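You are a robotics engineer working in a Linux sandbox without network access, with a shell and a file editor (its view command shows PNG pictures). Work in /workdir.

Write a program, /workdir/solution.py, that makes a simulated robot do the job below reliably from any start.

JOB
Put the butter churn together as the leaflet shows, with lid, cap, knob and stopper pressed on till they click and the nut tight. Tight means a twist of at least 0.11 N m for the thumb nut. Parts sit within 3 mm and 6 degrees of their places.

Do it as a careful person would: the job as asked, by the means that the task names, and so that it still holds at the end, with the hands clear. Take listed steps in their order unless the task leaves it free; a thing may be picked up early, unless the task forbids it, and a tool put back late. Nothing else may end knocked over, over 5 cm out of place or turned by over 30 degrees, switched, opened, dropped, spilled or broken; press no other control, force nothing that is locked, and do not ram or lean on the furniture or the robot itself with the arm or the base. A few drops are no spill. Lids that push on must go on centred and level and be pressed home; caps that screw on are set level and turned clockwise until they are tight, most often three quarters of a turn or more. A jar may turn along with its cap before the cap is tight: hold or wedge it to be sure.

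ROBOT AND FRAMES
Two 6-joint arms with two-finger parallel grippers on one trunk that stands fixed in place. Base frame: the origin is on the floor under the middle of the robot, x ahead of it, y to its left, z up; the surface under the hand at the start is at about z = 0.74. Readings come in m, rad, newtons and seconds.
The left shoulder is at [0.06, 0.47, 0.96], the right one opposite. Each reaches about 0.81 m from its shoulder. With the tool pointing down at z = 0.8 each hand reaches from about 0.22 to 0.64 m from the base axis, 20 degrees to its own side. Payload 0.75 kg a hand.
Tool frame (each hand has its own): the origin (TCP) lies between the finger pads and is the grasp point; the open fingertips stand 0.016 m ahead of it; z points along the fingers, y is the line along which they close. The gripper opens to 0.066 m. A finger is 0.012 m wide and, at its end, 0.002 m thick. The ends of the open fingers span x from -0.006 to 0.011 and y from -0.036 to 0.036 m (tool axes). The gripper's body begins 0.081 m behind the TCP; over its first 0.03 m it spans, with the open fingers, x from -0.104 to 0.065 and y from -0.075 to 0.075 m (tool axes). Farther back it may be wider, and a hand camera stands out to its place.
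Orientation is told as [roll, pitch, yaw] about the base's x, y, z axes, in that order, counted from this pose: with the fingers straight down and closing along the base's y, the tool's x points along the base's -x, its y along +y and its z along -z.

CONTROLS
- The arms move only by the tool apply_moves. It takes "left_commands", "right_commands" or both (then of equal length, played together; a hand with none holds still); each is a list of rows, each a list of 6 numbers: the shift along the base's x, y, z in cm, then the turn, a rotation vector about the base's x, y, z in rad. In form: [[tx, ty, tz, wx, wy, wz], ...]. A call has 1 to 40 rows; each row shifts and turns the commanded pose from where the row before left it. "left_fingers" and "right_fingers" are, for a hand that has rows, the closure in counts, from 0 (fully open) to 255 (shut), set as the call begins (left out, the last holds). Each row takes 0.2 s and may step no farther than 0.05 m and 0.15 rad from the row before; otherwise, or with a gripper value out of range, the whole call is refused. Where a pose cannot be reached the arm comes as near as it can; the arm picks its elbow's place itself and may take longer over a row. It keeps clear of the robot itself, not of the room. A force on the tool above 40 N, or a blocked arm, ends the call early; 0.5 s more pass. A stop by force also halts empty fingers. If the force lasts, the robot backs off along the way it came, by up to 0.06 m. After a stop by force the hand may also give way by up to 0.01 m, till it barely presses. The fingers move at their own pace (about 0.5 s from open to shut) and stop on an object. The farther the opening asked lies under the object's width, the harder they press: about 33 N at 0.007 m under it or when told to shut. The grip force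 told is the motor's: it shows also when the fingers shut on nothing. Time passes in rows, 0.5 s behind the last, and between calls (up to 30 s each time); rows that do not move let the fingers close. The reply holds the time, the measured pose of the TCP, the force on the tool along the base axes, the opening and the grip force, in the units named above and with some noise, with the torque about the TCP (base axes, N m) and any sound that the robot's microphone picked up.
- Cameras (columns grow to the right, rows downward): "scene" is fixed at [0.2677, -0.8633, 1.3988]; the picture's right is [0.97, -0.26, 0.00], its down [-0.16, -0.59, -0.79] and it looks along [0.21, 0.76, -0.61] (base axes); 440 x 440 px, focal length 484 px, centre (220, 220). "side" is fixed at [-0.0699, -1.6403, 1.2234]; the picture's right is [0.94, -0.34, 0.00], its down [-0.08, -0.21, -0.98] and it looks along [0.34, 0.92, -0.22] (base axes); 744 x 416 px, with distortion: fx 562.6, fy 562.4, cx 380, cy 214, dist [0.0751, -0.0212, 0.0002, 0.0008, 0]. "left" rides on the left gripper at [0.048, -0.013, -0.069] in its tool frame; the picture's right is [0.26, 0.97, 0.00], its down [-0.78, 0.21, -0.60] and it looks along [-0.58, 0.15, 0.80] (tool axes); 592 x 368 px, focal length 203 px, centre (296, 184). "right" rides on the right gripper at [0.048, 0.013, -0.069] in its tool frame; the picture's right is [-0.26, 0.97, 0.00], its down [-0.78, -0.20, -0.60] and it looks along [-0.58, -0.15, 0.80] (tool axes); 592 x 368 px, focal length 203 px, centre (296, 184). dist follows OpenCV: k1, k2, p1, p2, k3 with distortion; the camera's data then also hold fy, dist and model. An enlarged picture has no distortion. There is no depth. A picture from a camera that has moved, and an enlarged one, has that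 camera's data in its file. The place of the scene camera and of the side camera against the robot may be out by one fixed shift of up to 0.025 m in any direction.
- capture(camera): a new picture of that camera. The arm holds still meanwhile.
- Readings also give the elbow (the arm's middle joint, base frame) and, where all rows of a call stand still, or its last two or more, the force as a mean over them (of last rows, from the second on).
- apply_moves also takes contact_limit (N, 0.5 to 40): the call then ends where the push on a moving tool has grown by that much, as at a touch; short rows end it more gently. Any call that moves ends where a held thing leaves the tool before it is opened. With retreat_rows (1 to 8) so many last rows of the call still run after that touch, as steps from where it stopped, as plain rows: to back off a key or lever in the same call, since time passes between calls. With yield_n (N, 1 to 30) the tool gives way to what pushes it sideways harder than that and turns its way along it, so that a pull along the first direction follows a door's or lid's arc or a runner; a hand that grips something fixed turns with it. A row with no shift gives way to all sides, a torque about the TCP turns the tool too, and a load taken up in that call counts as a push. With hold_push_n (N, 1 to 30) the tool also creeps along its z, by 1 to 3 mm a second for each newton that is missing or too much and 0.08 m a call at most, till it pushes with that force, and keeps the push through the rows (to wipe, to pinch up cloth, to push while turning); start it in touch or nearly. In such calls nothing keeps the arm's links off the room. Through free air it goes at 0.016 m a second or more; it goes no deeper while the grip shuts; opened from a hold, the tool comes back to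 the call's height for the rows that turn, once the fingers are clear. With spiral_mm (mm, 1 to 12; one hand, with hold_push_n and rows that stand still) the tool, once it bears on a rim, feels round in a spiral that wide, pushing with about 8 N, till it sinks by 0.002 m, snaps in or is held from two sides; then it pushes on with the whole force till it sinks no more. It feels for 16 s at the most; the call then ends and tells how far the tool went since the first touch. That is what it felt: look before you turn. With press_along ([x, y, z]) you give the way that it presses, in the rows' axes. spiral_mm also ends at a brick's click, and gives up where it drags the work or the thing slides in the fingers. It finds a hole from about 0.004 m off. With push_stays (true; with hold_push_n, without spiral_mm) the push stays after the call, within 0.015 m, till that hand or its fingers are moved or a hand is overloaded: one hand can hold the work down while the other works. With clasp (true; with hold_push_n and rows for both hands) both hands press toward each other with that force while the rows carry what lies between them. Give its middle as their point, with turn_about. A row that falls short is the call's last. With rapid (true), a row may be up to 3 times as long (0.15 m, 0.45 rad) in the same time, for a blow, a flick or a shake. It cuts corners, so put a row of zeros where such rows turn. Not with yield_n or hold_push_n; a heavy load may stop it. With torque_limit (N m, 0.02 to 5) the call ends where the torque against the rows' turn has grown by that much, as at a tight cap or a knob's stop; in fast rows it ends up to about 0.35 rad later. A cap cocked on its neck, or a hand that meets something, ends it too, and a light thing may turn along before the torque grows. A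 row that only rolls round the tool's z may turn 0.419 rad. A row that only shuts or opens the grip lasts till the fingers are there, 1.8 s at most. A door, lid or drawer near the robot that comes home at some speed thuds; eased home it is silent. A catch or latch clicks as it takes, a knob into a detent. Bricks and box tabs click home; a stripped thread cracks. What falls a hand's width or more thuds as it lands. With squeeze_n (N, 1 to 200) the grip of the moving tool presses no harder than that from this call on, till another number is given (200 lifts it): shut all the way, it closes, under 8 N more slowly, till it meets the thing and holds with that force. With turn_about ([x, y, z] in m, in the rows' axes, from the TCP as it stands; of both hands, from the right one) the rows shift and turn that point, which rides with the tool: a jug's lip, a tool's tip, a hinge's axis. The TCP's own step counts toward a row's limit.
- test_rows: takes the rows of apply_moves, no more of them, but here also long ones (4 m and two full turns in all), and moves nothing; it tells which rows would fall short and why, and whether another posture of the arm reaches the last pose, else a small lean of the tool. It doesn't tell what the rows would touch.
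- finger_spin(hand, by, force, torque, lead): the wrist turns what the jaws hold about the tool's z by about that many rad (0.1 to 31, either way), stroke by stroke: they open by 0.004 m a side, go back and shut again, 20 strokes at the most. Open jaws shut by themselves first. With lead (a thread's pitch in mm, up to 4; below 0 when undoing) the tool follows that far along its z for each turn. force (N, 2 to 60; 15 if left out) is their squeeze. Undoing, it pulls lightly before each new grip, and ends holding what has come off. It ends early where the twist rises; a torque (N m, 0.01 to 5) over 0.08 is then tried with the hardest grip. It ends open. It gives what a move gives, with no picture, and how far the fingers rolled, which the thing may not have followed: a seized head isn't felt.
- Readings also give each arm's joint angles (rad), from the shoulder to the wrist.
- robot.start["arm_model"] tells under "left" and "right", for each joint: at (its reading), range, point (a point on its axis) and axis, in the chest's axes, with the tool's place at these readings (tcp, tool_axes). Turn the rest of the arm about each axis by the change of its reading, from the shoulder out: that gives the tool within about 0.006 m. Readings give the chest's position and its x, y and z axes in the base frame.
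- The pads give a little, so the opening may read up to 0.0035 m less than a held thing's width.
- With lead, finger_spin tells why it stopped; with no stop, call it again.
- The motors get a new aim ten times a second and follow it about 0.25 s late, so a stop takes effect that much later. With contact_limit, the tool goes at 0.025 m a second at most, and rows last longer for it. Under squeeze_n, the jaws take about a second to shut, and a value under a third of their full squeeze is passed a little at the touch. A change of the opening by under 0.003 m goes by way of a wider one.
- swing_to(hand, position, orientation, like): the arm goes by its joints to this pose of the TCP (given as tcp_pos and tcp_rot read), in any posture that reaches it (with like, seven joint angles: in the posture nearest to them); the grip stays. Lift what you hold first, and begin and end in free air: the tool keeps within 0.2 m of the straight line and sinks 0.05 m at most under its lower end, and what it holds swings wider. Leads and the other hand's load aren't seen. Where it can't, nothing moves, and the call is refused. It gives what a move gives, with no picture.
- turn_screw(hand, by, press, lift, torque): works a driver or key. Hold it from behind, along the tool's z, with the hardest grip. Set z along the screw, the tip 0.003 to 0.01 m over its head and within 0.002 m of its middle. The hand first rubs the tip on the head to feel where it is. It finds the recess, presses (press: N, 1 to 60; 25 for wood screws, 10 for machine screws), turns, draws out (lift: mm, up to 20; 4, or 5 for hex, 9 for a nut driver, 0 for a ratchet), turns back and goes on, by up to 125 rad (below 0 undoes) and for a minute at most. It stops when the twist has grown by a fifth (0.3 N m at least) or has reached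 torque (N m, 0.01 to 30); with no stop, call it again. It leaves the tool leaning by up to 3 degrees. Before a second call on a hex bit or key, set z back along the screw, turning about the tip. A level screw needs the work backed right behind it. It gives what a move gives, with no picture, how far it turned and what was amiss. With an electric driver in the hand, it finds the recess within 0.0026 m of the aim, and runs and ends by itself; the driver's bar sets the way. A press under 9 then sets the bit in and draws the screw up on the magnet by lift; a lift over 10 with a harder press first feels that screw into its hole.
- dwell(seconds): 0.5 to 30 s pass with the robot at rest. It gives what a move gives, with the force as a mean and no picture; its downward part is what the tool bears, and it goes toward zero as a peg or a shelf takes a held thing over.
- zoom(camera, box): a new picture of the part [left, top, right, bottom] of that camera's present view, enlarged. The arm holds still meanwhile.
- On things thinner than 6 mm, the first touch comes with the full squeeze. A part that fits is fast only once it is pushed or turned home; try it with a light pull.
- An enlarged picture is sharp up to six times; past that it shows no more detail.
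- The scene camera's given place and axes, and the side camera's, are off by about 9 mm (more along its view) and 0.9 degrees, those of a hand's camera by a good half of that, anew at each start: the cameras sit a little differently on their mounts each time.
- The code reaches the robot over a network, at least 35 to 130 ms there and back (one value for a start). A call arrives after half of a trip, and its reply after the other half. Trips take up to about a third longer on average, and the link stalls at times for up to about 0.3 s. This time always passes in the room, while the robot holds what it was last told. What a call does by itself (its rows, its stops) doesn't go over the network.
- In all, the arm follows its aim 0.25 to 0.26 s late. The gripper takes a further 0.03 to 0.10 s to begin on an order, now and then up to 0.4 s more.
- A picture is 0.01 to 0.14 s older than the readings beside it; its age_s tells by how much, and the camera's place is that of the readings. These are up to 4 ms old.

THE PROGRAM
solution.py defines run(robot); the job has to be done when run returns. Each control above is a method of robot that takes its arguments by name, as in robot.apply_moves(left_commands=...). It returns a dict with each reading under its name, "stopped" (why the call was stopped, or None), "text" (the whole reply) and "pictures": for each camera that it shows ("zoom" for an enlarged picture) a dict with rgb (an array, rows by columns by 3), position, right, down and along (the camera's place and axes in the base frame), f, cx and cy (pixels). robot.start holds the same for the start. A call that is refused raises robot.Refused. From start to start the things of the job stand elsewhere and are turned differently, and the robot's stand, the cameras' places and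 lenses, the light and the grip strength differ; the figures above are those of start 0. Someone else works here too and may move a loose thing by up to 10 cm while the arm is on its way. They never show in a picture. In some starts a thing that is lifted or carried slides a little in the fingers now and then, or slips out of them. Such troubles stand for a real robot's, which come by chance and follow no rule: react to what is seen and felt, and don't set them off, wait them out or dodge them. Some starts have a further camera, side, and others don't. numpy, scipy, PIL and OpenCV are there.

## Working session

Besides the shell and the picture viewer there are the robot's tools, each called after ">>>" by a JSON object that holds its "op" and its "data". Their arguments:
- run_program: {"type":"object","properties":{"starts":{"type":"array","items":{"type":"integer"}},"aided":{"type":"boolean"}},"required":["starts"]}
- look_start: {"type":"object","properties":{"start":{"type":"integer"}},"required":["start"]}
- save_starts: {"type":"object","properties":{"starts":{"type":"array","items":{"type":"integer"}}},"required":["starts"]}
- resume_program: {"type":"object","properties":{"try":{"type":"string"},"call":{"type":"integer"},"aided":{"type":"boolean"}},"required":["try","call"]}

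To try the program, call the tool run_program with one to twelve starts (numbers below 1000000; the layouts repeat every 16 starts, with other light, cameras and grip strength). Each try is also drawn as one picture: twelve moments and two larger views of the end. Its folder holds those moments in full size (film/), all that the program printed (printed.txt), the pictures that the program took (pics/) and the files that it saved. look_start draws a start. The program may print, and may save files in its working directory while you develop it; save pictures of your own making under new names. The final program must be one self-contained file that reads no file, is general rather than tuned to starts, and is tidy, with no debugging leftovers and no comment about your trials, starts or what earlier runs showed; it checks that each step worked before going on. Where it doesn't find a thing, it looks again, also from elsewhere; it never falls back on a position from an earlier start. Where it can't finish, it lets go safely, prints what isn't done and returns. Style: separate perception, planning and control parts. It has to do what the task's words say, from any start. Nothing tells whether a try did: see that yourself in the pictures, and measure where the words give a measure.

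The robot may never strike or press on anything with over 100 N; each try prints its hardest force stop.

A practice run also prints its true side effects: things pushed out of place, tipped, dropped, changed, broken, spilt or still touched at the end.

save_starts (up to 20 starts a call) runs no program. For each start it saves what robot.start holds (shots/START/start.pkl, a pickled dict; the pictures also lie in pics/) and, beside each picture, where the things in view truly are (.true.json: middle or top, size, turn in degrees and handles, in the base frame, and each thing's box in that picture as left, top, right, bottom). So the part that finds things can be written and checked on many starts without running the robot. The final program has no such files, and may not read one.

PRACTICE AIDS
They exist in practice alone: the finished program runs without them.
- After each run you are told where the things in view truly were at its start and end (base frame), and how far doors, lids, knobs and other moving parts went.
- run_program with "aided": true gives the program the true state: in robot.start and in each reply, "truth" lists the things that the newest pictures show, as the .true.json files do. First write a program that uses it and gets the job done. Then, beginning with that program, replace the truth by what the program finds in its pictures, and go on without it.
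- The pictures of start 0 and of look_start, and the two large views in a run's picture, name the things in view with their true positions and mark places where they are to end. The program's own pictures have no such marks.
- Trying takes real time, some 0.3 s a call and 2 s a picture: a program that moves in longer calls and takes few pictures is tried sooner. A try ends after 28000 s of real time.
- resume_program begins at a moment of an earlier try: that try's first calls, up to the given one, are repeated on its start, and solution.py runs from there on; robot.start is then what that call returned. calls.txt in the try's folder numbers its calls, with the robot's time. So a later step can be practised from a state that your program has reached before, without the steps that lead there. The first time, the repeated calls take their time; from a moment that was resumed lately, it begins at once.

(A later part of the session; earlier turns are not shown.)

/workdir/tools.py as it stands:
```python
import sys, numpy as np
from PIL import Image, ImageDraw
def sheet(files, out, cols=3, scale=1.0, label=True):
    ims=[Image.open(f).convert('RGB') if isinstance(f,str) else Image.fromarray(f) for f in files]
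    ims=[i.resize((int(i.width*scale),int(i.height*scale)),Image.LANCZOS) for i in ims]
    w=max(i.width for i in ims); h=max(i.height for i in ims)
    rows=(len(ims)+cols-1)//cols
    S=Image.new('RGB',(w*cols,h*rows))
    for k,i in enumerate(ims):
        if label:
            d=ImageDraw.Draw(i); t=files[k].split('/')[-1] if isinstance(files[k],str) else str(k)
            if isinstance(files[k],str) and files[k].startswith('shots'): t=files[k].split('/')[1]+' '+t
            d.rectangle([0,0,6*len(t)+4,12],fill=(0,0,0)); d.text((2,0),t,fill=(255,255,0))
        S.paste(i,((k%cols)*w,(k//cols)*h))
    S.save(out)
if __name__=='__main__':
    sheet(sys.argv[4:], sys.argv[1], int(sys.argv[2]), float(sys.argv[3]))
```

View /workdir/tmp/a.png

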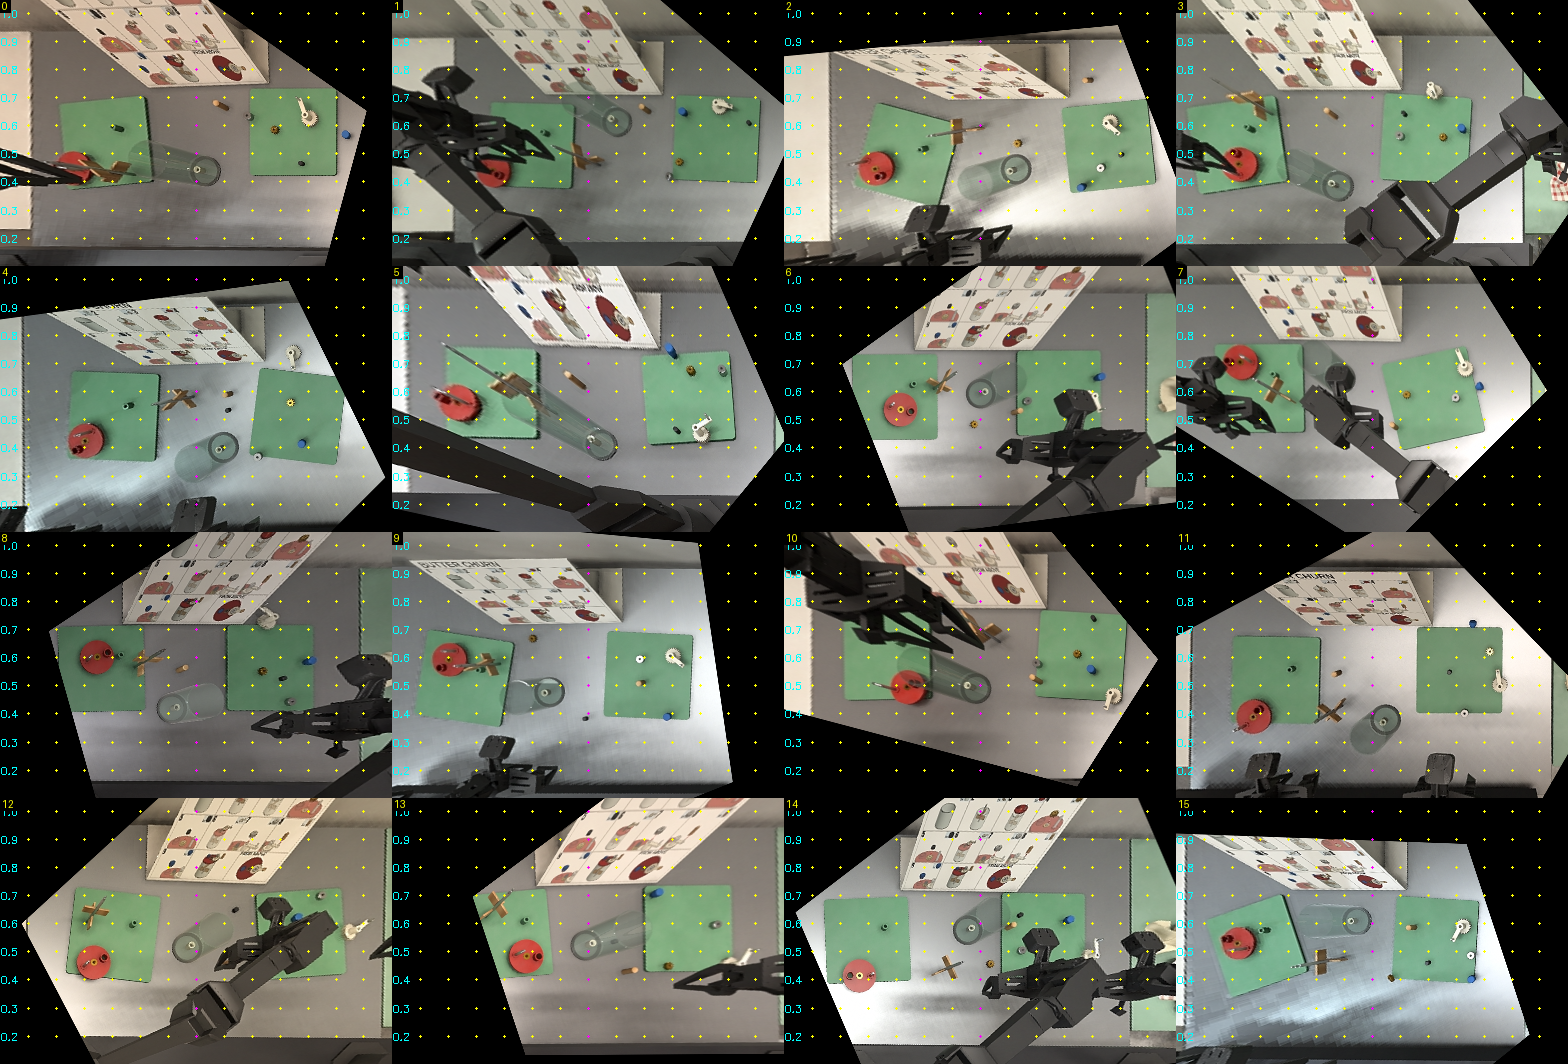

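```bash
cd /workdir; cat > src/a_geometry.py <<'EOF'
"""Puts the butter churn together with two arms, guided by the hand cameras.

The file has five parts: geometry, models of the things, perception, planning
and control; the job at the end strings them together. Poses are 4 x 4
matrices, lengths are metres unless a name or comment says millimetres.
"""
import itertools

import cv2
import numpy as np
from scipy import ndimage
from scipy.spatial import ConvexHull
from scipy.spatial.transform import Rotation

# =============================================================================
# Geometry
# =============================================================================

MM = 1e-3
DEG = np.pi / 180
X, Y, Z = np.eye(3)
TOOL_DOWN = np.diag([-1.0, 1.0, -1.0])


def unit(v):
    v = np.asarray(v, float)
    return v / np.maximum(np.linalg.norm(v, axis=-1, keepdims=True), 1e-12)


def norm(v):
    return float(np.linalg.norm(v))


def turn(vector):
    return cv2.Rodrigues(np.asarray(vector, float))[0]


def turn_vector(matrix):
    return Rotation.from_matrix(matrix).as_rotvec()


def turn_onto(a, b):
    """The smallest rotation that takes direction a to direction b."""
    axis = np.cross(unit(a), unit(b))
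    if norm(axis) < 1e-9 and np.dot(a, b) < 0:
        axis = np.cross(a, [0.3, 0.5, 0.8])
    return turn(unit(axis) * angle_between(a, b))


def angle_between(a, b):
    return float(np.arccos(np.clip(unit(a) @ unit(b), -1, 1)))


def wrap(angle, period=2 * np.pi):
    return (angle + period / 2) % period - period / 2


def heading(v):
    return float(np.arctan2(v[1], v[0]))


def pose(position=(0, 0, 0), rotation=None):
    result = np.eye(4)
    result[:3, 3] = position
    if rotation is not None:
        result[:3, :3] = rotation
    return result


def spun(angle, position=(0, 0, 0)):
    return pose(position, turn(Z * angle))


def inverse(frame):
    return pose(-frame[:3, :3].T @ frame[:3, 3], frame[:3, :3].T)


def carry(frame, points):
    return np.asarray(points, float) @ frame[:3, :3].T + frame[:3, 3]


def shifted(frame, shift):
    return pose(frame[:3, 3] + shift, frame[:3, :3])


def turned_about(frame, rotation, pivot):
    return pose(pivot + rotation @ (frame[:3, 3] - pivot), rotation @ frame[:3, :3])


def between(a, b, share):
    step = turn_vector(b[:3, :3] @ a[:3, :3].T)
    return pose(a[:3, 3] + share * (b[:3, 3] - a[:3, 3]), turn(share * step) @ a[:3, :3])


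def gap(a, b):
    """Distance and angle between two poses."""
    return norm(a[:3, 3] - b[:3, 3]), norm(turn_vector(a[:3, :3] @ b[:3, :3].T))


def tool_rotation(bearing, tilt=0.0, roll=0.0):
    """Fingers down, leaning out along the bearing by tilt, rolled about themselves."""
    return turn(Z * bearing) @ turn(-Y * tilt) @ TOOL_DOWN @ turn(Z * roll)


class Kinematics:
    """One arm: waist, shoulder, elbow and a three-joint wrist, with the same signs on both sides."""

    USED = [0, 1, 3, 4, 5, 6]
    WRIST_TO_TOOL = np.array([[0, 0, 1.0], [0, 1, 0], [-1, 0, 0]])

    def __init__(self, start, hand):
        model = start["arm_model"][hand]
        point, axis = (np.array(model[key])[self.USED] for key in ("point", "axis"))
        at = np.array(model["at"])[self.USED]
        self.shoulder = np.array(start["chest position"]) + point[1]
        self.upper = norm(point[2] - point[1])
        self.fore = norm(point[4] - point[2])
        self.hand = norm(np.array(model["tcp"]) - point[4])
        mirror = np.sign(axis[0, 2])
        self.signs = np.array([mirror, 1, 1, mirror, 1, mirror])
        self.crook = np.arccos((point[2] - point[1])[2] / self.upper) - at[1]
        self.limits = np.sort(np.array(model["range"])[self.USED] * self.signs[:, None], axis=1)

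    def joints_of(self, angles):
        return np.array(angles)[self.USED] * self.signs

    def angles_of(self, q):
        return [float(a) for a in np.insert(q * self.signs, 2, 0.0)]

    def bearing(self, point):
        return heading(point - self.shoulder)

    def reach(self, point):
        return norm((point - self.shoulder)[:2])

    def chain(self, q):
        """Axis and place of each joint, and the tool's pose."""
        waist = turn(Z * q[0])
        elbow = self.shoulder + waist @ turn(Y * (q[1] + self.crook)) @ Z * self.upper
        fore = waist @ turn(Y * (q[1] + q[2] - np.pi / 2))
        wrist = elbow + fore[:, 0] * self.fore
        rolled = fore @ turn(X * q[3])
        bent = rolled @ turn(Y * q[4])
        tool = pose(wrist + bent[:, 0] * self.hand, bent @ turn(X * q[5]) @ self.WRIST_TO_TOOL)
        axes = np.array([Z, waist[:, 1], waist[:, 1], fore[:, 0], rolled[:, 1], bent[:, 0]])
        return axes, np.array([self.shoulder, self.shoulder, elbow, wrist, wrist, wrist]), tool

    def forward(self, q):
        return self.chain(q)[2]

    def jacobian(self, q):
        axes, places, tool = self.chain(q)
        return np.hstack([np.cross(axes, tool[:3, 3] - places), axes]).T

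    def solve(self, tool, slack=0.0):
        """Joint angles for a tool pose, or None where the arm keeps less than slack in hand."""
        wrist = tool[:3, 3] - tool[:3, 2] * self.hand - self.shoulder
        span, a, b = norm(wrist), self.upper, self.fore
        if not 0.12 < span < a + b - slack - 1e-5:
            return None
        waist = heading(wrist)
        shoulder = (np.arccos(wrist[2] / span) - self.crook
                    - np.arccos((a * a + span * span - b * b) / (2 * a * span)))
        elbow = np.pi + self.crook - np.arccos((a * a + b * b - span * span) / (2 * a * b))
        m = (turn(Z * waist) @ turn(Y * (shoulder + elbow - np.pi / 2))).T @ tool[:3, :3] @ self.WRIST_TO_TOOL.T
        q = np.array([waist, shoulder, elbow, np.arctan2(m[1, 0], -m[2, 0]),
                      np.arccos(np.clip(m[0, 0], -1, 1)), np.arctan2(m[0, 1], m[0, 2])])
        if slack and (np.any(q < self.limits[:, 0] + 0.1) or np.any(q > self.limits[:, 1] - 0.1)
                      or q[4] < 0.2 or abs(q[3]) > 1.7):
            return None
        return q


EOF
cat > src/e_control.py <<'EOF'
# =============================================================================
# Control
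# =============================================================================

class Arm:
    """One arm with its soft, sticking joints.

    Each joint stops short of its command by a dead band whose middle is the sag
    under gravity. Paths are commanded that much ahead, and what still differs
    is learnt from the readings.
    """

    FULL_OPENING = 0.066
    SQUEEZE = 200

    def __init__(self, robot, hand):
        self.robot, self.hand = robot, hand
        self.body = Kinematics(robot.start, hand)
        self.sounds = []
        self.take(robot.start)
        self.command = self.tool.copy()
        self.bias = -self.sag(self.q)
        self.way = np.zeros(6)

    def take(self, reply):
        key = self.hand + "_"
        self.tool = pose(reply[key + "tcp_pos"],
                         Rotation.from_euler("xyz", reply[key + "tcp_rot"]).as_matrix() @ TOOL_DOWN)
        self.q = self.body.joints_of(reply[key + "joint angles"])
        self.width = reply[key + "grip_width"]
        self.force = np.array(reply.get(key + "mean force", reply[key + "contact_force"]))
        self.reply = reply
        return reply

    def sag(self, q):
        reach = self.body.reach(self.body.forward(q)[:3, 3])
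        return np.array([0, -0.056 * reach, -0.003, 0, -0.003, 0])

    def dead_band(self, q):
        reach = self.body.reach(self.body.forward(q)[:3, 3])
        return np.array([0.002, 0.009 + 0.023 * reach, 0.008, 0.003, 0.004, 0.0025])

    def command_for(self, q, way):
        ahead = q + self.sag(q) + way * self.dead_band(q) + self.bias
        ahead[2] = max(ahead[2], self.body.crook + 0.06)
        return self.body.forward(ahead)

    def play(self, commands, opening=None, **options):
        """Sends commanded poses as rows; too long a step is split."""
        rows = []
        for command in commands:
            shift = command[:3, 3] - self.command[:3, 3]
            twist = turn_vector(command[:3, :3] @ self.command[:3, :3].T)
            count = int(max(norm(shift) / 0.048, norm(twist) / 0.145)) + 1
            rows += [[float(v) for v in np.r_[shift * 100, twist] / count]] * count
            self.command = command
        if opening is not None:
            options[self.hand + "_fingers"] = int(np.clip(round(255 * (1 - opening / self.FULL_OPENING)), 0, 255))
        for first in range(0, len(rows), 40):
            self.take(self.robot.apply_moves(**{self.hand + "_commands": rows[first:first + 40]}, **options))
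            if self.reply["stopped"]:
                break
        return self.reply

    def follow(self, joints, **options):
        commands, last = [], self.q
        for q in joints:
            self.way = np.where(np.abs(q - last) > 0.001, np.sign(q - last), self.way)
            commands.append(self.command_for(q, self.way))
            last = q
        return self.play(commands, **options)

    def line(self, start, goal, pace):
        distance, angle = gap(start, goal)
        count = int(max(distance / pace, angle / min(0.12, 4 * pace))) + 1
        shares = np.arange(1, count + 1) / count
        if count > 2 and pace > 0.01:
            shares = np.r_[shares[:-1], 1 - 0.35 / count, 1 - 0.1 / count, 1]
        return [self.body.solve(between(start, goal, share)) for share in shares]

    def move(self, *goals, pace=0.03, **options):
        joints, start = [], self.tool
        for goal in goals:
            joints += self.line(start, goal, pace)
            start = goal
        return self.follow([q for q in joints if q is not None], **options)

    def learn(self, q):
        self.bias += np.clip(q - self.q, -0.02, 0.02) * 0.8

    def settle(self, goal, onward=-Z, **options):
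        """Comes to rest on the goal, every joint from the side it will go on to."""
        q = self.body.solve(goal)
        rates = np.linalg.solve(self.body.jacobian(q), np.r_[onward, 0, 0, 0])
        self.way = np.where(rates < -0.2, -1.0, 1.0)
        back = self.command_for(q - self.way * 0.008, -self.way)
        end = self.command_for(q, self.way)
        self.play([back] * 2 + [between(back, end, s) for s in (0.35, 0.6, 0.8, 0.93, 1, 1)], **options)
        self.learn(q)

    def grip(self, opening, rows=4, **options):
        return self.play([self.command] * rows, opening, **options)


EOF
cat > src/dev.py <<'EOF'
import pickle, time, os
np.set_printoptions(suppress=True, linewidth=200, precision=4)
LOG=open('log.txt','w') if os.path.exists('.link') else None
def log(*a): print(*a,file=LOG,flush=True)
def tr(reply,name):
    return [t for t in reply['truth'] if name in t['name']][0]
def zoom_at(robot, cam, pic, P, k):
    v=np.array(P)-pic['position']; z=v@pic['along']
    u=pic['cx']+pic['f']*(v@pic['right'])/z; w=pic['cy']+pic['f']*(v@pic['down'])/z
    H,W=pic['rgb'].shape[:2]; a,b=W/k/2,H/k/2
    u=np.clip(u,a,W-a); w=np.clip(w,b,H-b)
    return robot.zoom(camera=cam, box=[int(u-a),int(w-b),int(u+a),int(w+b)])
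EOF
cat > exp6.py <<'EOF'
def run(robot):
    A={h:Arm(robot,h) for h in ('left','right')}; out=[]; st=robot.start
    def park(a):
        p=np.array([.33,.47*np.sign(a.body.shoulder[1]),1.03]); a.move(pose(p,tool_rotation(0)))
    for a in A.values(): park(a)
    for h,a in A.items():
        for w in (.066,.04,.02,.008):
            a.grip(w)
            out.append(dict(name='fingers',hand=h,w=a.width,tool=a.tool,pics=[robot.capture(camera=h)['pictures'][h],robot.zoom(camera=h,box=[197,80,395,203])['pictures']['zoom']]))
        a.grip(.066)
    for name in ('gear','wheel','cap','nut','knob','stopper','jar','paddle','lid'):
        t=tr(st,name); c=np.array(t['centre']); top=np.array([c[0],c[1],t['foot_top_z'][1]])
        h='left' if c[1]>0 else 'right'; a=A[h]
        views=[(0,0,.04),(.6,0,.04),(-.5,0,.05),(0.15,1.6,.04)]
        if name=='jar': views=[(0,0,.06),(.5,0,.06)]
        if name=='lid': views=[(0,0,.06),(.6,0,.06),(0,1.6,.05),(0,-1.6,.05)]
        first=True
        for tilt,roll,d in views:
            if name in('paddle',) and tilt==.6: tilt=.9
            while tilt<1:
                R=tool_rotation(a.body.bearing(c),tilt,roll); T=pose(top-R[:,2]*d,R)
                if a.body.solve(T,.01) is not None: break
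                tilt+=.1
            else: continue
            if T[2,3]<.93 and any(norm((T[:3,3]-tr(st,o)['centre'])[:2])<.2 for o in ('jar','paddle') if o!=name): continue
            if first:
                up=a.tool.copy(); up[2,3]=max(up[2,3],.97); U=T.copy(); U[2,3]=max(U[2,3],.97); a.move(up,U,T); first=False
            else: a.move(T)
            e0=(a.tool[:3,3]-T[:3,3])*1e3
            a.settle(T); log(name,h,round(tilt,2),e0.round(1),((a.tool[:3,3]-T[:3,3])*1e3).round(1),(a.bias*1e3).round(1),a.q.round(2))
            r=robot.capture(camera=h); pic=r['pictures'][h]
            tgt=top if name=='paddle' else c-[0,0,.05] if name=='jar' else c
            size=.04 if name=='paddle' else .1 if name=='jar' else max(t['size'])
            k=float(np.clip(368/(size*1.5*203/norm(tgt-pic['position'])),1.3,6))
            z=zoom_at(robot,h,pic,tgt,k)['pictures']['zoom']
            out.append(dict(name=name,hand=h,w=a.width,tool=a.tool,q=a.q,truth=tr(r,name),pics=[pic,z]))
        if name in('stopper','jar'):
            up=a.tool.copy(); up[2,3]=max(up[2,3],.97); a.move(up); park(a)
    pickle.dump(out,open('views.pkl','wb'))
EOF
cat src/a_geometry.py src/e_control.py src/dev.py exp6.py > solution.py
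```

```text
(no output)
```

>>> {"op": "run_program", "data": {"starts": [0,13,6,11], "aided": true}}

```text
start 0: the program ran to its end; ended at 184 s after 136 calls; force stops 0; side effects: none; picture: runs/011_start0/film.png
truly, at the start (base frame, m): churn jar middle [0.438, -0.024, 0.805], turned 177.0 degrees; churn paddle middle [0.423, 0.212, 0.822], turned 142.0 degrees; small gear middle [0.576, -0.279, 0.753], turned -115.0 degrees; crank wheel middle [0.628, -0.395, 0.771], turned 19.0 degrees; churn lid middle [0.442, 0.406, 0.777], turned -101.0 degrees; shaft cap middle [0.461, -0.371, 0.754], turned 146.0 degrees; thumb nut middle [0.622, -0.189, 0.754], turned 154.0 degrees; crank knob middle [0.658, -0.096, 0.756], turned -125.0 degrees; filler stopper middle [0.559, -0.525, 0.751], turned -61.0 degrees; parts board middle [0.535, 0.319, 0.753], turned -84.0 degrees; parts board middle [0.572, -0.337, 0.744], turned -90.0 degrees
truly, at the end (base frame, m): churn jar middle [0.438, -0.024, 0.805], turned 177.0 degrees; churn paddle middle [0.423, 0.212, 0.822], turned 142.0 degrees; small gear middle [0.576, -0.279, 0.753], turned -115.0 degrees; crank wheel middle [0.628, -0.395, 0.771], turned 19.0 degrees; churn lid middle [0.442, 0.406, 0.777], turned -101.0 degrees; shaft cap middle [0.461, -0.371, 0.754], turned 146.0 degrees; thumb nut middle [0.622, -0.189, 0.754], turned 154.0 degrees; crank knob middle [0.658, -0.096, 0.756], turned -125.0 degrees; filler stopper middle [0.559, -0.525, 0.751], turned -61.0 degrees; parts board middle [0.535, 0.319, 0.753], turned -84.0 degrees; parts board middle [0.572, -0.337, 0.744], turned -90.0 degrees

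start 13: the program ran to its end; ended at 138 s after 104 calls; force stops 0; side effects: none; picture: runs/011_start13/film.png
truly, at the start (base frame, m): churn jar middle [0.517, 0.015, 0.805], turned -95.0 degrees; churn paddle middle [0.618, 0.369, 0.822], turned 123.0 degrees; small gear middle [0.439, -0.256, 0.753], turned 36.0 degrees; crank wheel middle [0.452, -0.473, 0.771], turned -33.0 degrees; churn lid middle [0.475, 0.239, 0.777], turned 83.0 degrees; shaft cap middle [0.529, -0.081, 0.746], turned -43.0 degrees; thumb nut middle [0.58, -0.419, 0.754], turned -176.0 degrees; crank knob middle [0.423, -0.119, 0.756], turned 2.0 degrees; filler stopper middle [0.687, -0.209, 0.759], turned 23.0 degrees; parts board middle [0.555, 0.296, 0.753], turned -86.0 degrees
truly, at the end (base frame, m): churn jar middle [0.517, 0.015, 0.805], turned -95.0 degrees; churn paddle middle [0.618, 0.369, 0.822], turned 123.0 degrees; small gear middle [0.439, -0.256, 0.753], turned 36.0 degrees; crank wheel middle [0.452, -0.473, 0.771], turned -33.0 degrees; churn lid middle [0.475, 0.239, 0.777], turned 83.0 degrees; shaft cap middle [0.529, -0.081, 0.746], turned -43.0 degrees; thumb nut middle [0.58, -0.419, 0.754], turned -176.0 degrees; crank knob middle [0.423, -0.119, 0.756], turned 2.0 degrees; filler stopper middle [0.687, -0.209, 0.759], turned 23.0 degrees; parts board middle [0.555, 0.296, 0.753], turned -86.0 degrees; parts board middle [0.572, -0.337, 0.744], turned -90.0 degrees

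start 6: the program ran to its end; ended at 102 s after 80 calls; force stops 0; side effects: none; picture: runs/011_start6/film.png
truly, at the start (base frame, m): churn jar middle [0.572, -0.01, 0.805], turned -92.0 degrees; churn paddle middle [0.587, 0.163, 0.822], turned -116.0 degrees; small gear middle [0.462, 0.017, 0.745], turned 86.0 degrees; crank wheel middle [0.537, -0.386, 0.771], turned -161.0 degrees; churn lid middle [0.512, 0.284, 0.777], turned 75.0 degrees; shaft cap middle [0.368, -0.457, 0.746], turned -175.0 degrees; thumb nut middle [0.541, -0.165, 0.754], turned 0.0 degrees; crank knob middle [0.504, -0.128, 0.756], turned 160.0 degrees; filler stopper middle [0.622, -0.417, 0.759], turned -58.0 degrees; parts board middle [0.572, -0.287, 0.744], turned -90.0 degrees; parts board middle [0.56, 0.298, 0.753], turned -90.0 degrees
truly, at the end (base frame, m): churn jar middle [0.572, -0.01, 0.805], turned -92.0 degrees; churn paddle middle [0.587, 0.163, 0.822], turned -116.0 degrees; small gear middle [0.462, 0.017, 0.745], turned 86.0 degrees; crank wheel middle [0.596, -0.327, 0.771], turned -164.0 degrees; churn lid middle [0.512, 0.284, 0.777], turned 75.0 degrees; shaft cap middle [0.368, -0.457, 0.746], turned -175.0 degrees; thumb nut middle [0.541, -0.165, 0.754], turned 0.0 degrees; crank knob middle [0.504, -0.128, 0.756], turned 160.0 degrees; filler stopper middle [0.622, -0.417, 0.759], turned -58.0 degrees; parts board middle [0.56, 0.298, 0.753], turned -90.0 degrees; leaflet middle [0.822, 0.018, 0.873], turned -90.0 degrees; parts board middle [0.572, -0.287, 0.744], turned -90.0 degrees; checked cloth middle [0.387, -0.795, 0.754]

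start 11: the program ran to its end; ended at 156 s after 116 calls; force stops 0; side effects: none; picture: runs/011_start11/film.png
truly, at the start (base frame, m): churn jar middle [0.397, -0.079, 0.805], turned -15.0 degrees; churn paddle middle [0.447, 0.072, 0.814], turned -37.0 degrees; small gear middle [0.639, -0.443, 0.753], turned -93.0 degrees; crank wheel middle [0.539, -0.476, 0.771], turned 8.0 degrees; churn lid middle [0.415, 0.362, 0.777], turned 139.0 degrees; shaft cap middle [0.567, -0.303, 0.754], turned -68.0 degrees; thumb nut middle [0.426, -0.357, 0.754], turned 32.0 degrees; crank knob middle [0.561, 0.085, 0.756], turned 167.0 degrees; filler stopper middle [0.733, -0.383, 0.752], turned -144.0 degrees; parts board middle [0.572, -0.337, 0.744], turned -90.0 degrees; parts board middle [0.537, 0.3, 0.753], turned -91.0 degrees
truly, at the end (base frame, m): churn jar middle [0.397, -0.079, 0.805], turned -15.0 degrees; churn paddle middle [0.466, 0.059, 0.77], turned 151.0 degrees; small gear middle [0.639, -0.443, 0.753], turned -93.0 degrees; crank wheel middle [0.539, -0.476, 0.771], turned 8.0 degrees; churn lid middle [0.415, 0.362, 0.777], turned 139.0 degrees; shaft cap middle [0.567, -0.303, 0.754], turned -68.0 degrees; thumb nut middle [0.426, -0.357, 0.754], turned 32.0 degrees; crank knob middle [0.561, 0.085, 0.756], turned 167.0 degrees; filler stopper middle [0.733, -0.383, 0.752], turned -144.0 degrees; parts board middle [0.537, 0.3, 0.753], turned -91.0 degrees; parts board middle [0.572, -0.337, 0.744], turned -90.0 degrees
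```

```bash
cd /workdir; cat runs/011_start0/log.txt
```

```text
gear right 0 [-5.7 -2.6 -5. ] [-6.  -3.  -6.9] [  4.5  25.2 -13.   -9.6  19.    8. ] [ 0.35  0.88  1.09  0.01  1.18 -0.01]
gear right -0.1 [-4.5 -2.7 -4.8] [-4.3 -1.4 -4.6] [  4.9  27.1 -29.   -9.6  24.6   6.4] [0.35 0.99 0.84 0.   1.43 0.  ]
gear right 0.15 [-0.6  0.7  0.4] [-1.4  1.8 -3.6] [ -5.   17.8 -20.4   6.4  13.7  -9.6] [ 0.37  0.77  1.29 -0.02  0.94  1.62]
wheel right 0 [ 0.1 -3.6  0.8] [-2.5 -2.8 -4.4] [  4.   21.1 -36.4  -7.2  21.7   4. ] [ 0.12  0.94  0.83  0.02  1.38 -0.02]
wheel right 0.6 [6.4 1.7 8.3] [5.2 1.  4.6] [  5.9  18.9 -20.4 -23.2  12.8  20. ] [ 0.13  0.55  1.7   0.03  0.28 -0.04]
wheel right -0.0 [-0.2 -3.1  1.4] [-0.3 -2.1 -0.3] [  4.5  24.  -31.2 -13.6  21.4  12. ] [ 0.13  0.93  0.81 -0.01  1.4   0.01]
wheel right 0.15 [ 2.5 -1.7  2.9] [ 1.8 -1.9  1.4] [  0.8  21.5 -22.6   2.4  18.2  -2.4] [ 0.14  0.79  1.11 -0.03  1.09  1.62]
cap right 0 [1.2 0.  1.3] [ 1.5 -0.9  1.1] [  7.2  19.5 -15.6 -10.4   9.7  12.8] [ 0.23  0.47  1.82  0.02  0.85 -0.02]
cap right -0.5 [-1.  -0.3 -0.4] [-0.6  0.5  0. ] [  5.7  21.1 -17.6  -8.8  10.5   8.8] [ 0.24  0.84  1.19 -0.    1.61  0.  ]
cap right 0.15 [1.3 0.  1.6] [0.8 0.2 1.3] [ -0.6  21.5 -12.1   7.2   3.5  -7.2] [ 0.25  0.39  1.98 -0.03  0.62  1.63]
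nut right 0.2 [-1.7  0.7 -3.1] [-1.7 -1.  -6. ] [  3.2  20.8 -25.9  -6.4  14.5   8.8] [ 0.46  1.03  0.78  0.02  1.13 -0.02]
nut right 0.6 [2.6 2.1 4.9] [1.6 1.7 2.2] [  5.4  20.5 -22.7 -22.4  16.   24.8] [ 0.46  0.77  1.43  0.04  0.34 -0.03]
nut right 0.2 [ 0.7 -2.1  1.4] [-1.6 -2.1 -0.7] [  5.1  29.7 -38.7 -16.8  24.8  16.8] [ 0.46  1.    0.8  -0.01  1.14  0.01]
nut right 0.15 [-0.9 -0.1 -0.2] [-1.2 -2.4 -4.5] [  0.9  19.2 -29.8  -0.8  14.2   2.4] [ 0.47  1.13  0.59 -0.03  1.29  1.62]
knob right 0.5 [-1.6  1.2  1.8] [ 0.7 -0.2  1.3] [  4.1  25.1 -39.9 -12.   22.   15.2] [ 0.56  1.11  0.66  0.01  0.87 -0.02]
knob right 0.6 [2.8 2.  6.4] [3.  1.8 3.6] [  5.7  22.1 -26.6 -21.6  20.1  22.4] [ 0.56  1.02  0.87  0.01  0.64 -0.01]
knob right 0.5 [ 1.2 -1.5  1.1] [ 0.4 -0.5 -0.4] [  4.9  16.4 -15.6 -13.6   9.8  12.8] [ 0.56  1.08  0.69 -0.01  0.88  0.01]
knob right 0.55 [ 2.7 -1.7  5. ] [-2.7 -1.  -3. ] [  0.   15.9 -21.    2.4   5.8  -3.2] [ 0.56  1.06  0.79 -0.03  0.76  1.63]
stopper right 0 [ 4.4 -1.   3. ] [4.8 0.1 1.4] [  2.6  12.   -9.3 -10.4   5.7   8. ] [-0.11  0.71  1.36  0.02  1.06 -0.01]
stopper right -0.3 [ 1.  -1.   1.6] [ 0.7  0.  -1.5] [ 1.2  9.2 -7.7 -8.   8.9  4. ] [-0.11  1.    0.81 -0.    1.62  0.  ]
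stopper right 0.15 [ 1.1 -1.8  4.6] [ 0.4 -0.6  3.8] [ -4.3  14.4  -4.1   8.    1.3 -12. ] [-0.1   0.6   1.57 -0.02  0.82  1.62]
jar right 0.1 [ 2.5 -1.3  0.6] [ 1.8 -2.4 -4.5] [  4.4  12.2 -12.8  -4.8   8.    4. ] [ 0.86  0.82  0.75  0.02  1.48 -0.02]
jar right 0.5 [0.9 0.2 6.8] [ 1.  -0.1  3.7] [  9.1  15.8  -9.6 -18.4   5.7  20. ] [ 0.86  0.43  1.5   0.02  0.7  -0.02]
paddle left 0 [-1.6  0.2 -1.2] [-2.6  1.2 -3.7] [ -7.2  22.5   1.   16.   -5.5 -11.2] [-0.61  0.35  1.52 -0.02  1.29  0.01]
paddle left -0.5 [ 0.7 -1.3  0.7] [-0.4 -0.6 -0.6] [-7.2 18.7  5.1 18.4 -9.3 -1.6] [-0.62  0.86  0.7  -0.    2.08 -0.01]
paddle left 0.15 [-0.3 -0.5  1.9] [-0.   0.5  2.7] [ -5.7   8.2  21.1  14.4 -25.3  -8.8] [-0.62  0.25  1.66  0.    1.11  1.61]
```

```bash
cd /workdir; python3 tools.py tmp/a.png 6 0.55 runs/011_start11/film/*.png; python3 - <<'EOF'
import pickle
for v in pickle.load(open('runs/011_start11/views.pkl','rb')):
    if v['name'] in ('jar','paddle','knob'): print(v['name'],v['hand'],v['tool'][:3,3].round(3),v['truth']['centre'],v['truth']['tilt'])
EOF
```

```text
paddle left [0.446 0.074 0.933] [0.466, 0.059, 0.77] 112
```

View /workdir/tmp/a.png

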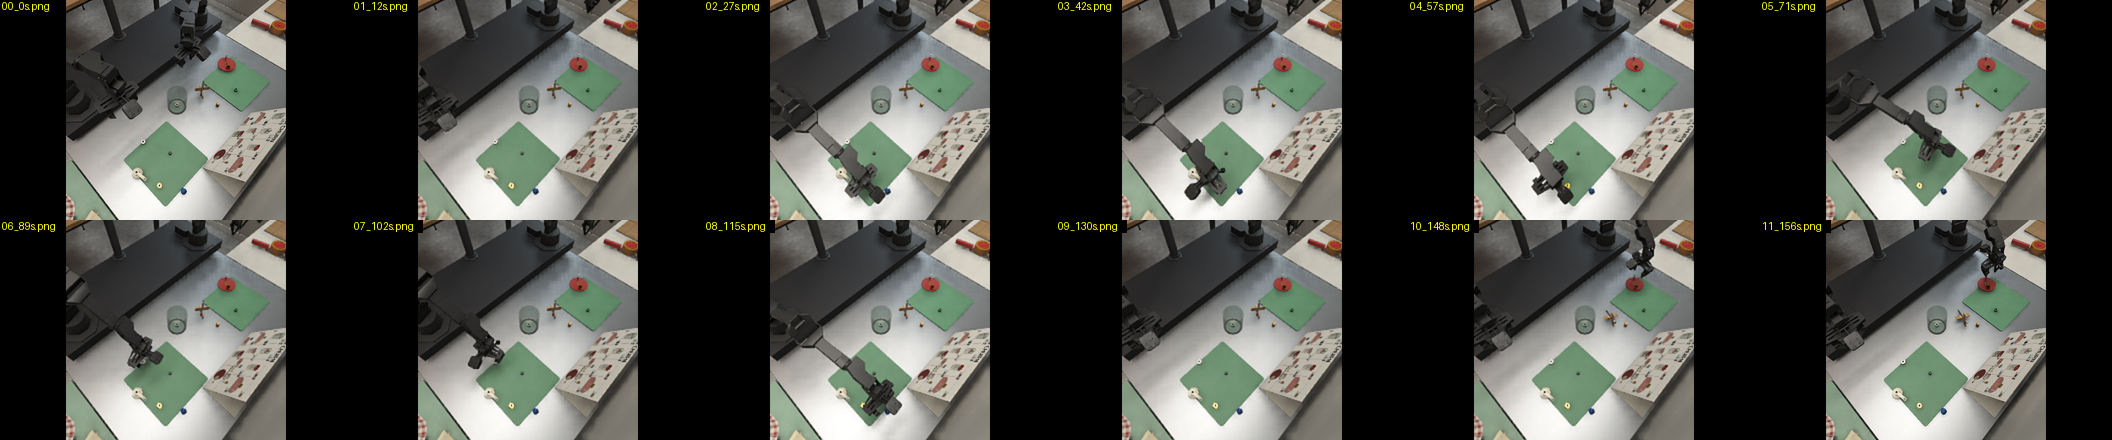

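```bash
cd /workdir; python3 - <<'EOF'
import pickle
from tools import sheet
V=pickle.load(open('runs/011_start11/views.pkl','rb')); V0=pickle.load(open('runs/011_start0/views.pkl','rb'))
g=lambda V,n,i,k:[v for v in V if v['name']==n][i]['pics'][k]['rgb']
sheet([g(V,'paddle',0,0),g(V0,'paddle',0,0),g(V0,'paddle',0,1),g(V0,'gear',0,1),g(V0,'cap',0,1),g(V0,'nut',1,1),g(V0,'wheel',0,1),g(V0,'jar',0,0),g(V,'lid',0,0)],'tmp/a.png',3,.9)
print([v['name'] for v in V0])
EOF
tail -22 runs/011_start11/calls.txt | tr '\n' ';'; tail -7 runs/011_start11/log.txt
```

```text
['fingers', 'fingers', 'fingers', 'fingers', 'fingers', 'fingers', 'fingers', 'fingers', 'gear', 'gear', 'gear', 'wheel', 'wheel', 'wheel', 'wheel', 'cap', 'cap', 'cap', 'nut', 'nut', 'nut', 'nut', 'knob', 'knob', 'knob', 'knob', 'stopper', 'stopper', 'stopper', 'jar', 'jar', 'paddle', 'paddle', 'paddle']
95 123.1 s capture;96 123.2 s zoom;97 125.1 s apply_moves;98 128.9 s apply_moves;99 129.6 s apply_moves;100 130.4 s apply_moves;101 134.9 s apply_moves;102 137.1 s apply_moves;103 137.1 s capture;104 137.2 s zoom;105 141.8 s apply_moves;106 143.9 s apply_moves;107 143.9 s capture;108 144.0 s zoom;109 147.8 s apply_moves;110 149.9 s apply_moves;111 150.0 s capture;112 150.0 s zoom;113 153.4 s apply_moves;114 155.5 s apply_moves;115 155.6 s capture;116 155.6 s zoom;stopper right 0.6 [ 0.2 -0.4 -2.7] [-0.1 -0.2 -3.2] [  2.7  26.1 -27.8 -14.4  22.3  16.8] [ 0.13  0.91  1.12  0.01  0.52 -0.01]
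stopper right 0.4 [-0.4 -1.7  1.3] [-1.4 -1.3  0.4] [  4.   35.9 -43.8 -12.   34.4  14.4] [ 0.13  1.02  0.77 -0.    0.95  0.  ]
stopper right 0.45 [-1.2  0.1 -6.7] [ 0.4  0.1 -1.3] [ -3.6  21.9 -27.8   4.   18.4  -1.6] [ 0.14  1.03  0.8  -0.04  0.88  1.64]
paddle left -0.0 [ 0.2  1.4 -4.2] [-1.4  1.9 -5.1] [-6.  22.1  2.9 13.6 -6.3 -8. ] [-0.79  0.8   0.75 -0.02  1.61  0.01]
lid left 0 [-2.6  1.8  3.8] [-1.6  0.6  4.1] [-10.4  30.3   3.1  21.6 -15.8 -24. ] [-0.29  0.22  1.96 -0.01  0.96  0.02]
lid left 0 [-4.6  3.2 -3.4] [-1.6  0.7  0.2] [ -8.3  18.3  19.1  16.  -31.8 -18.4] [-0.3   0.26  1.94  0.01  0.97  1.59]
lid left 0 [-2.8  0.3  1.5] [-3.8  0.1  1. ] [  7.7  12.7  28.2   0.  -47.8 -34.4] [-0.34  0.26  1.96  0.08  0.96  3.06]
```

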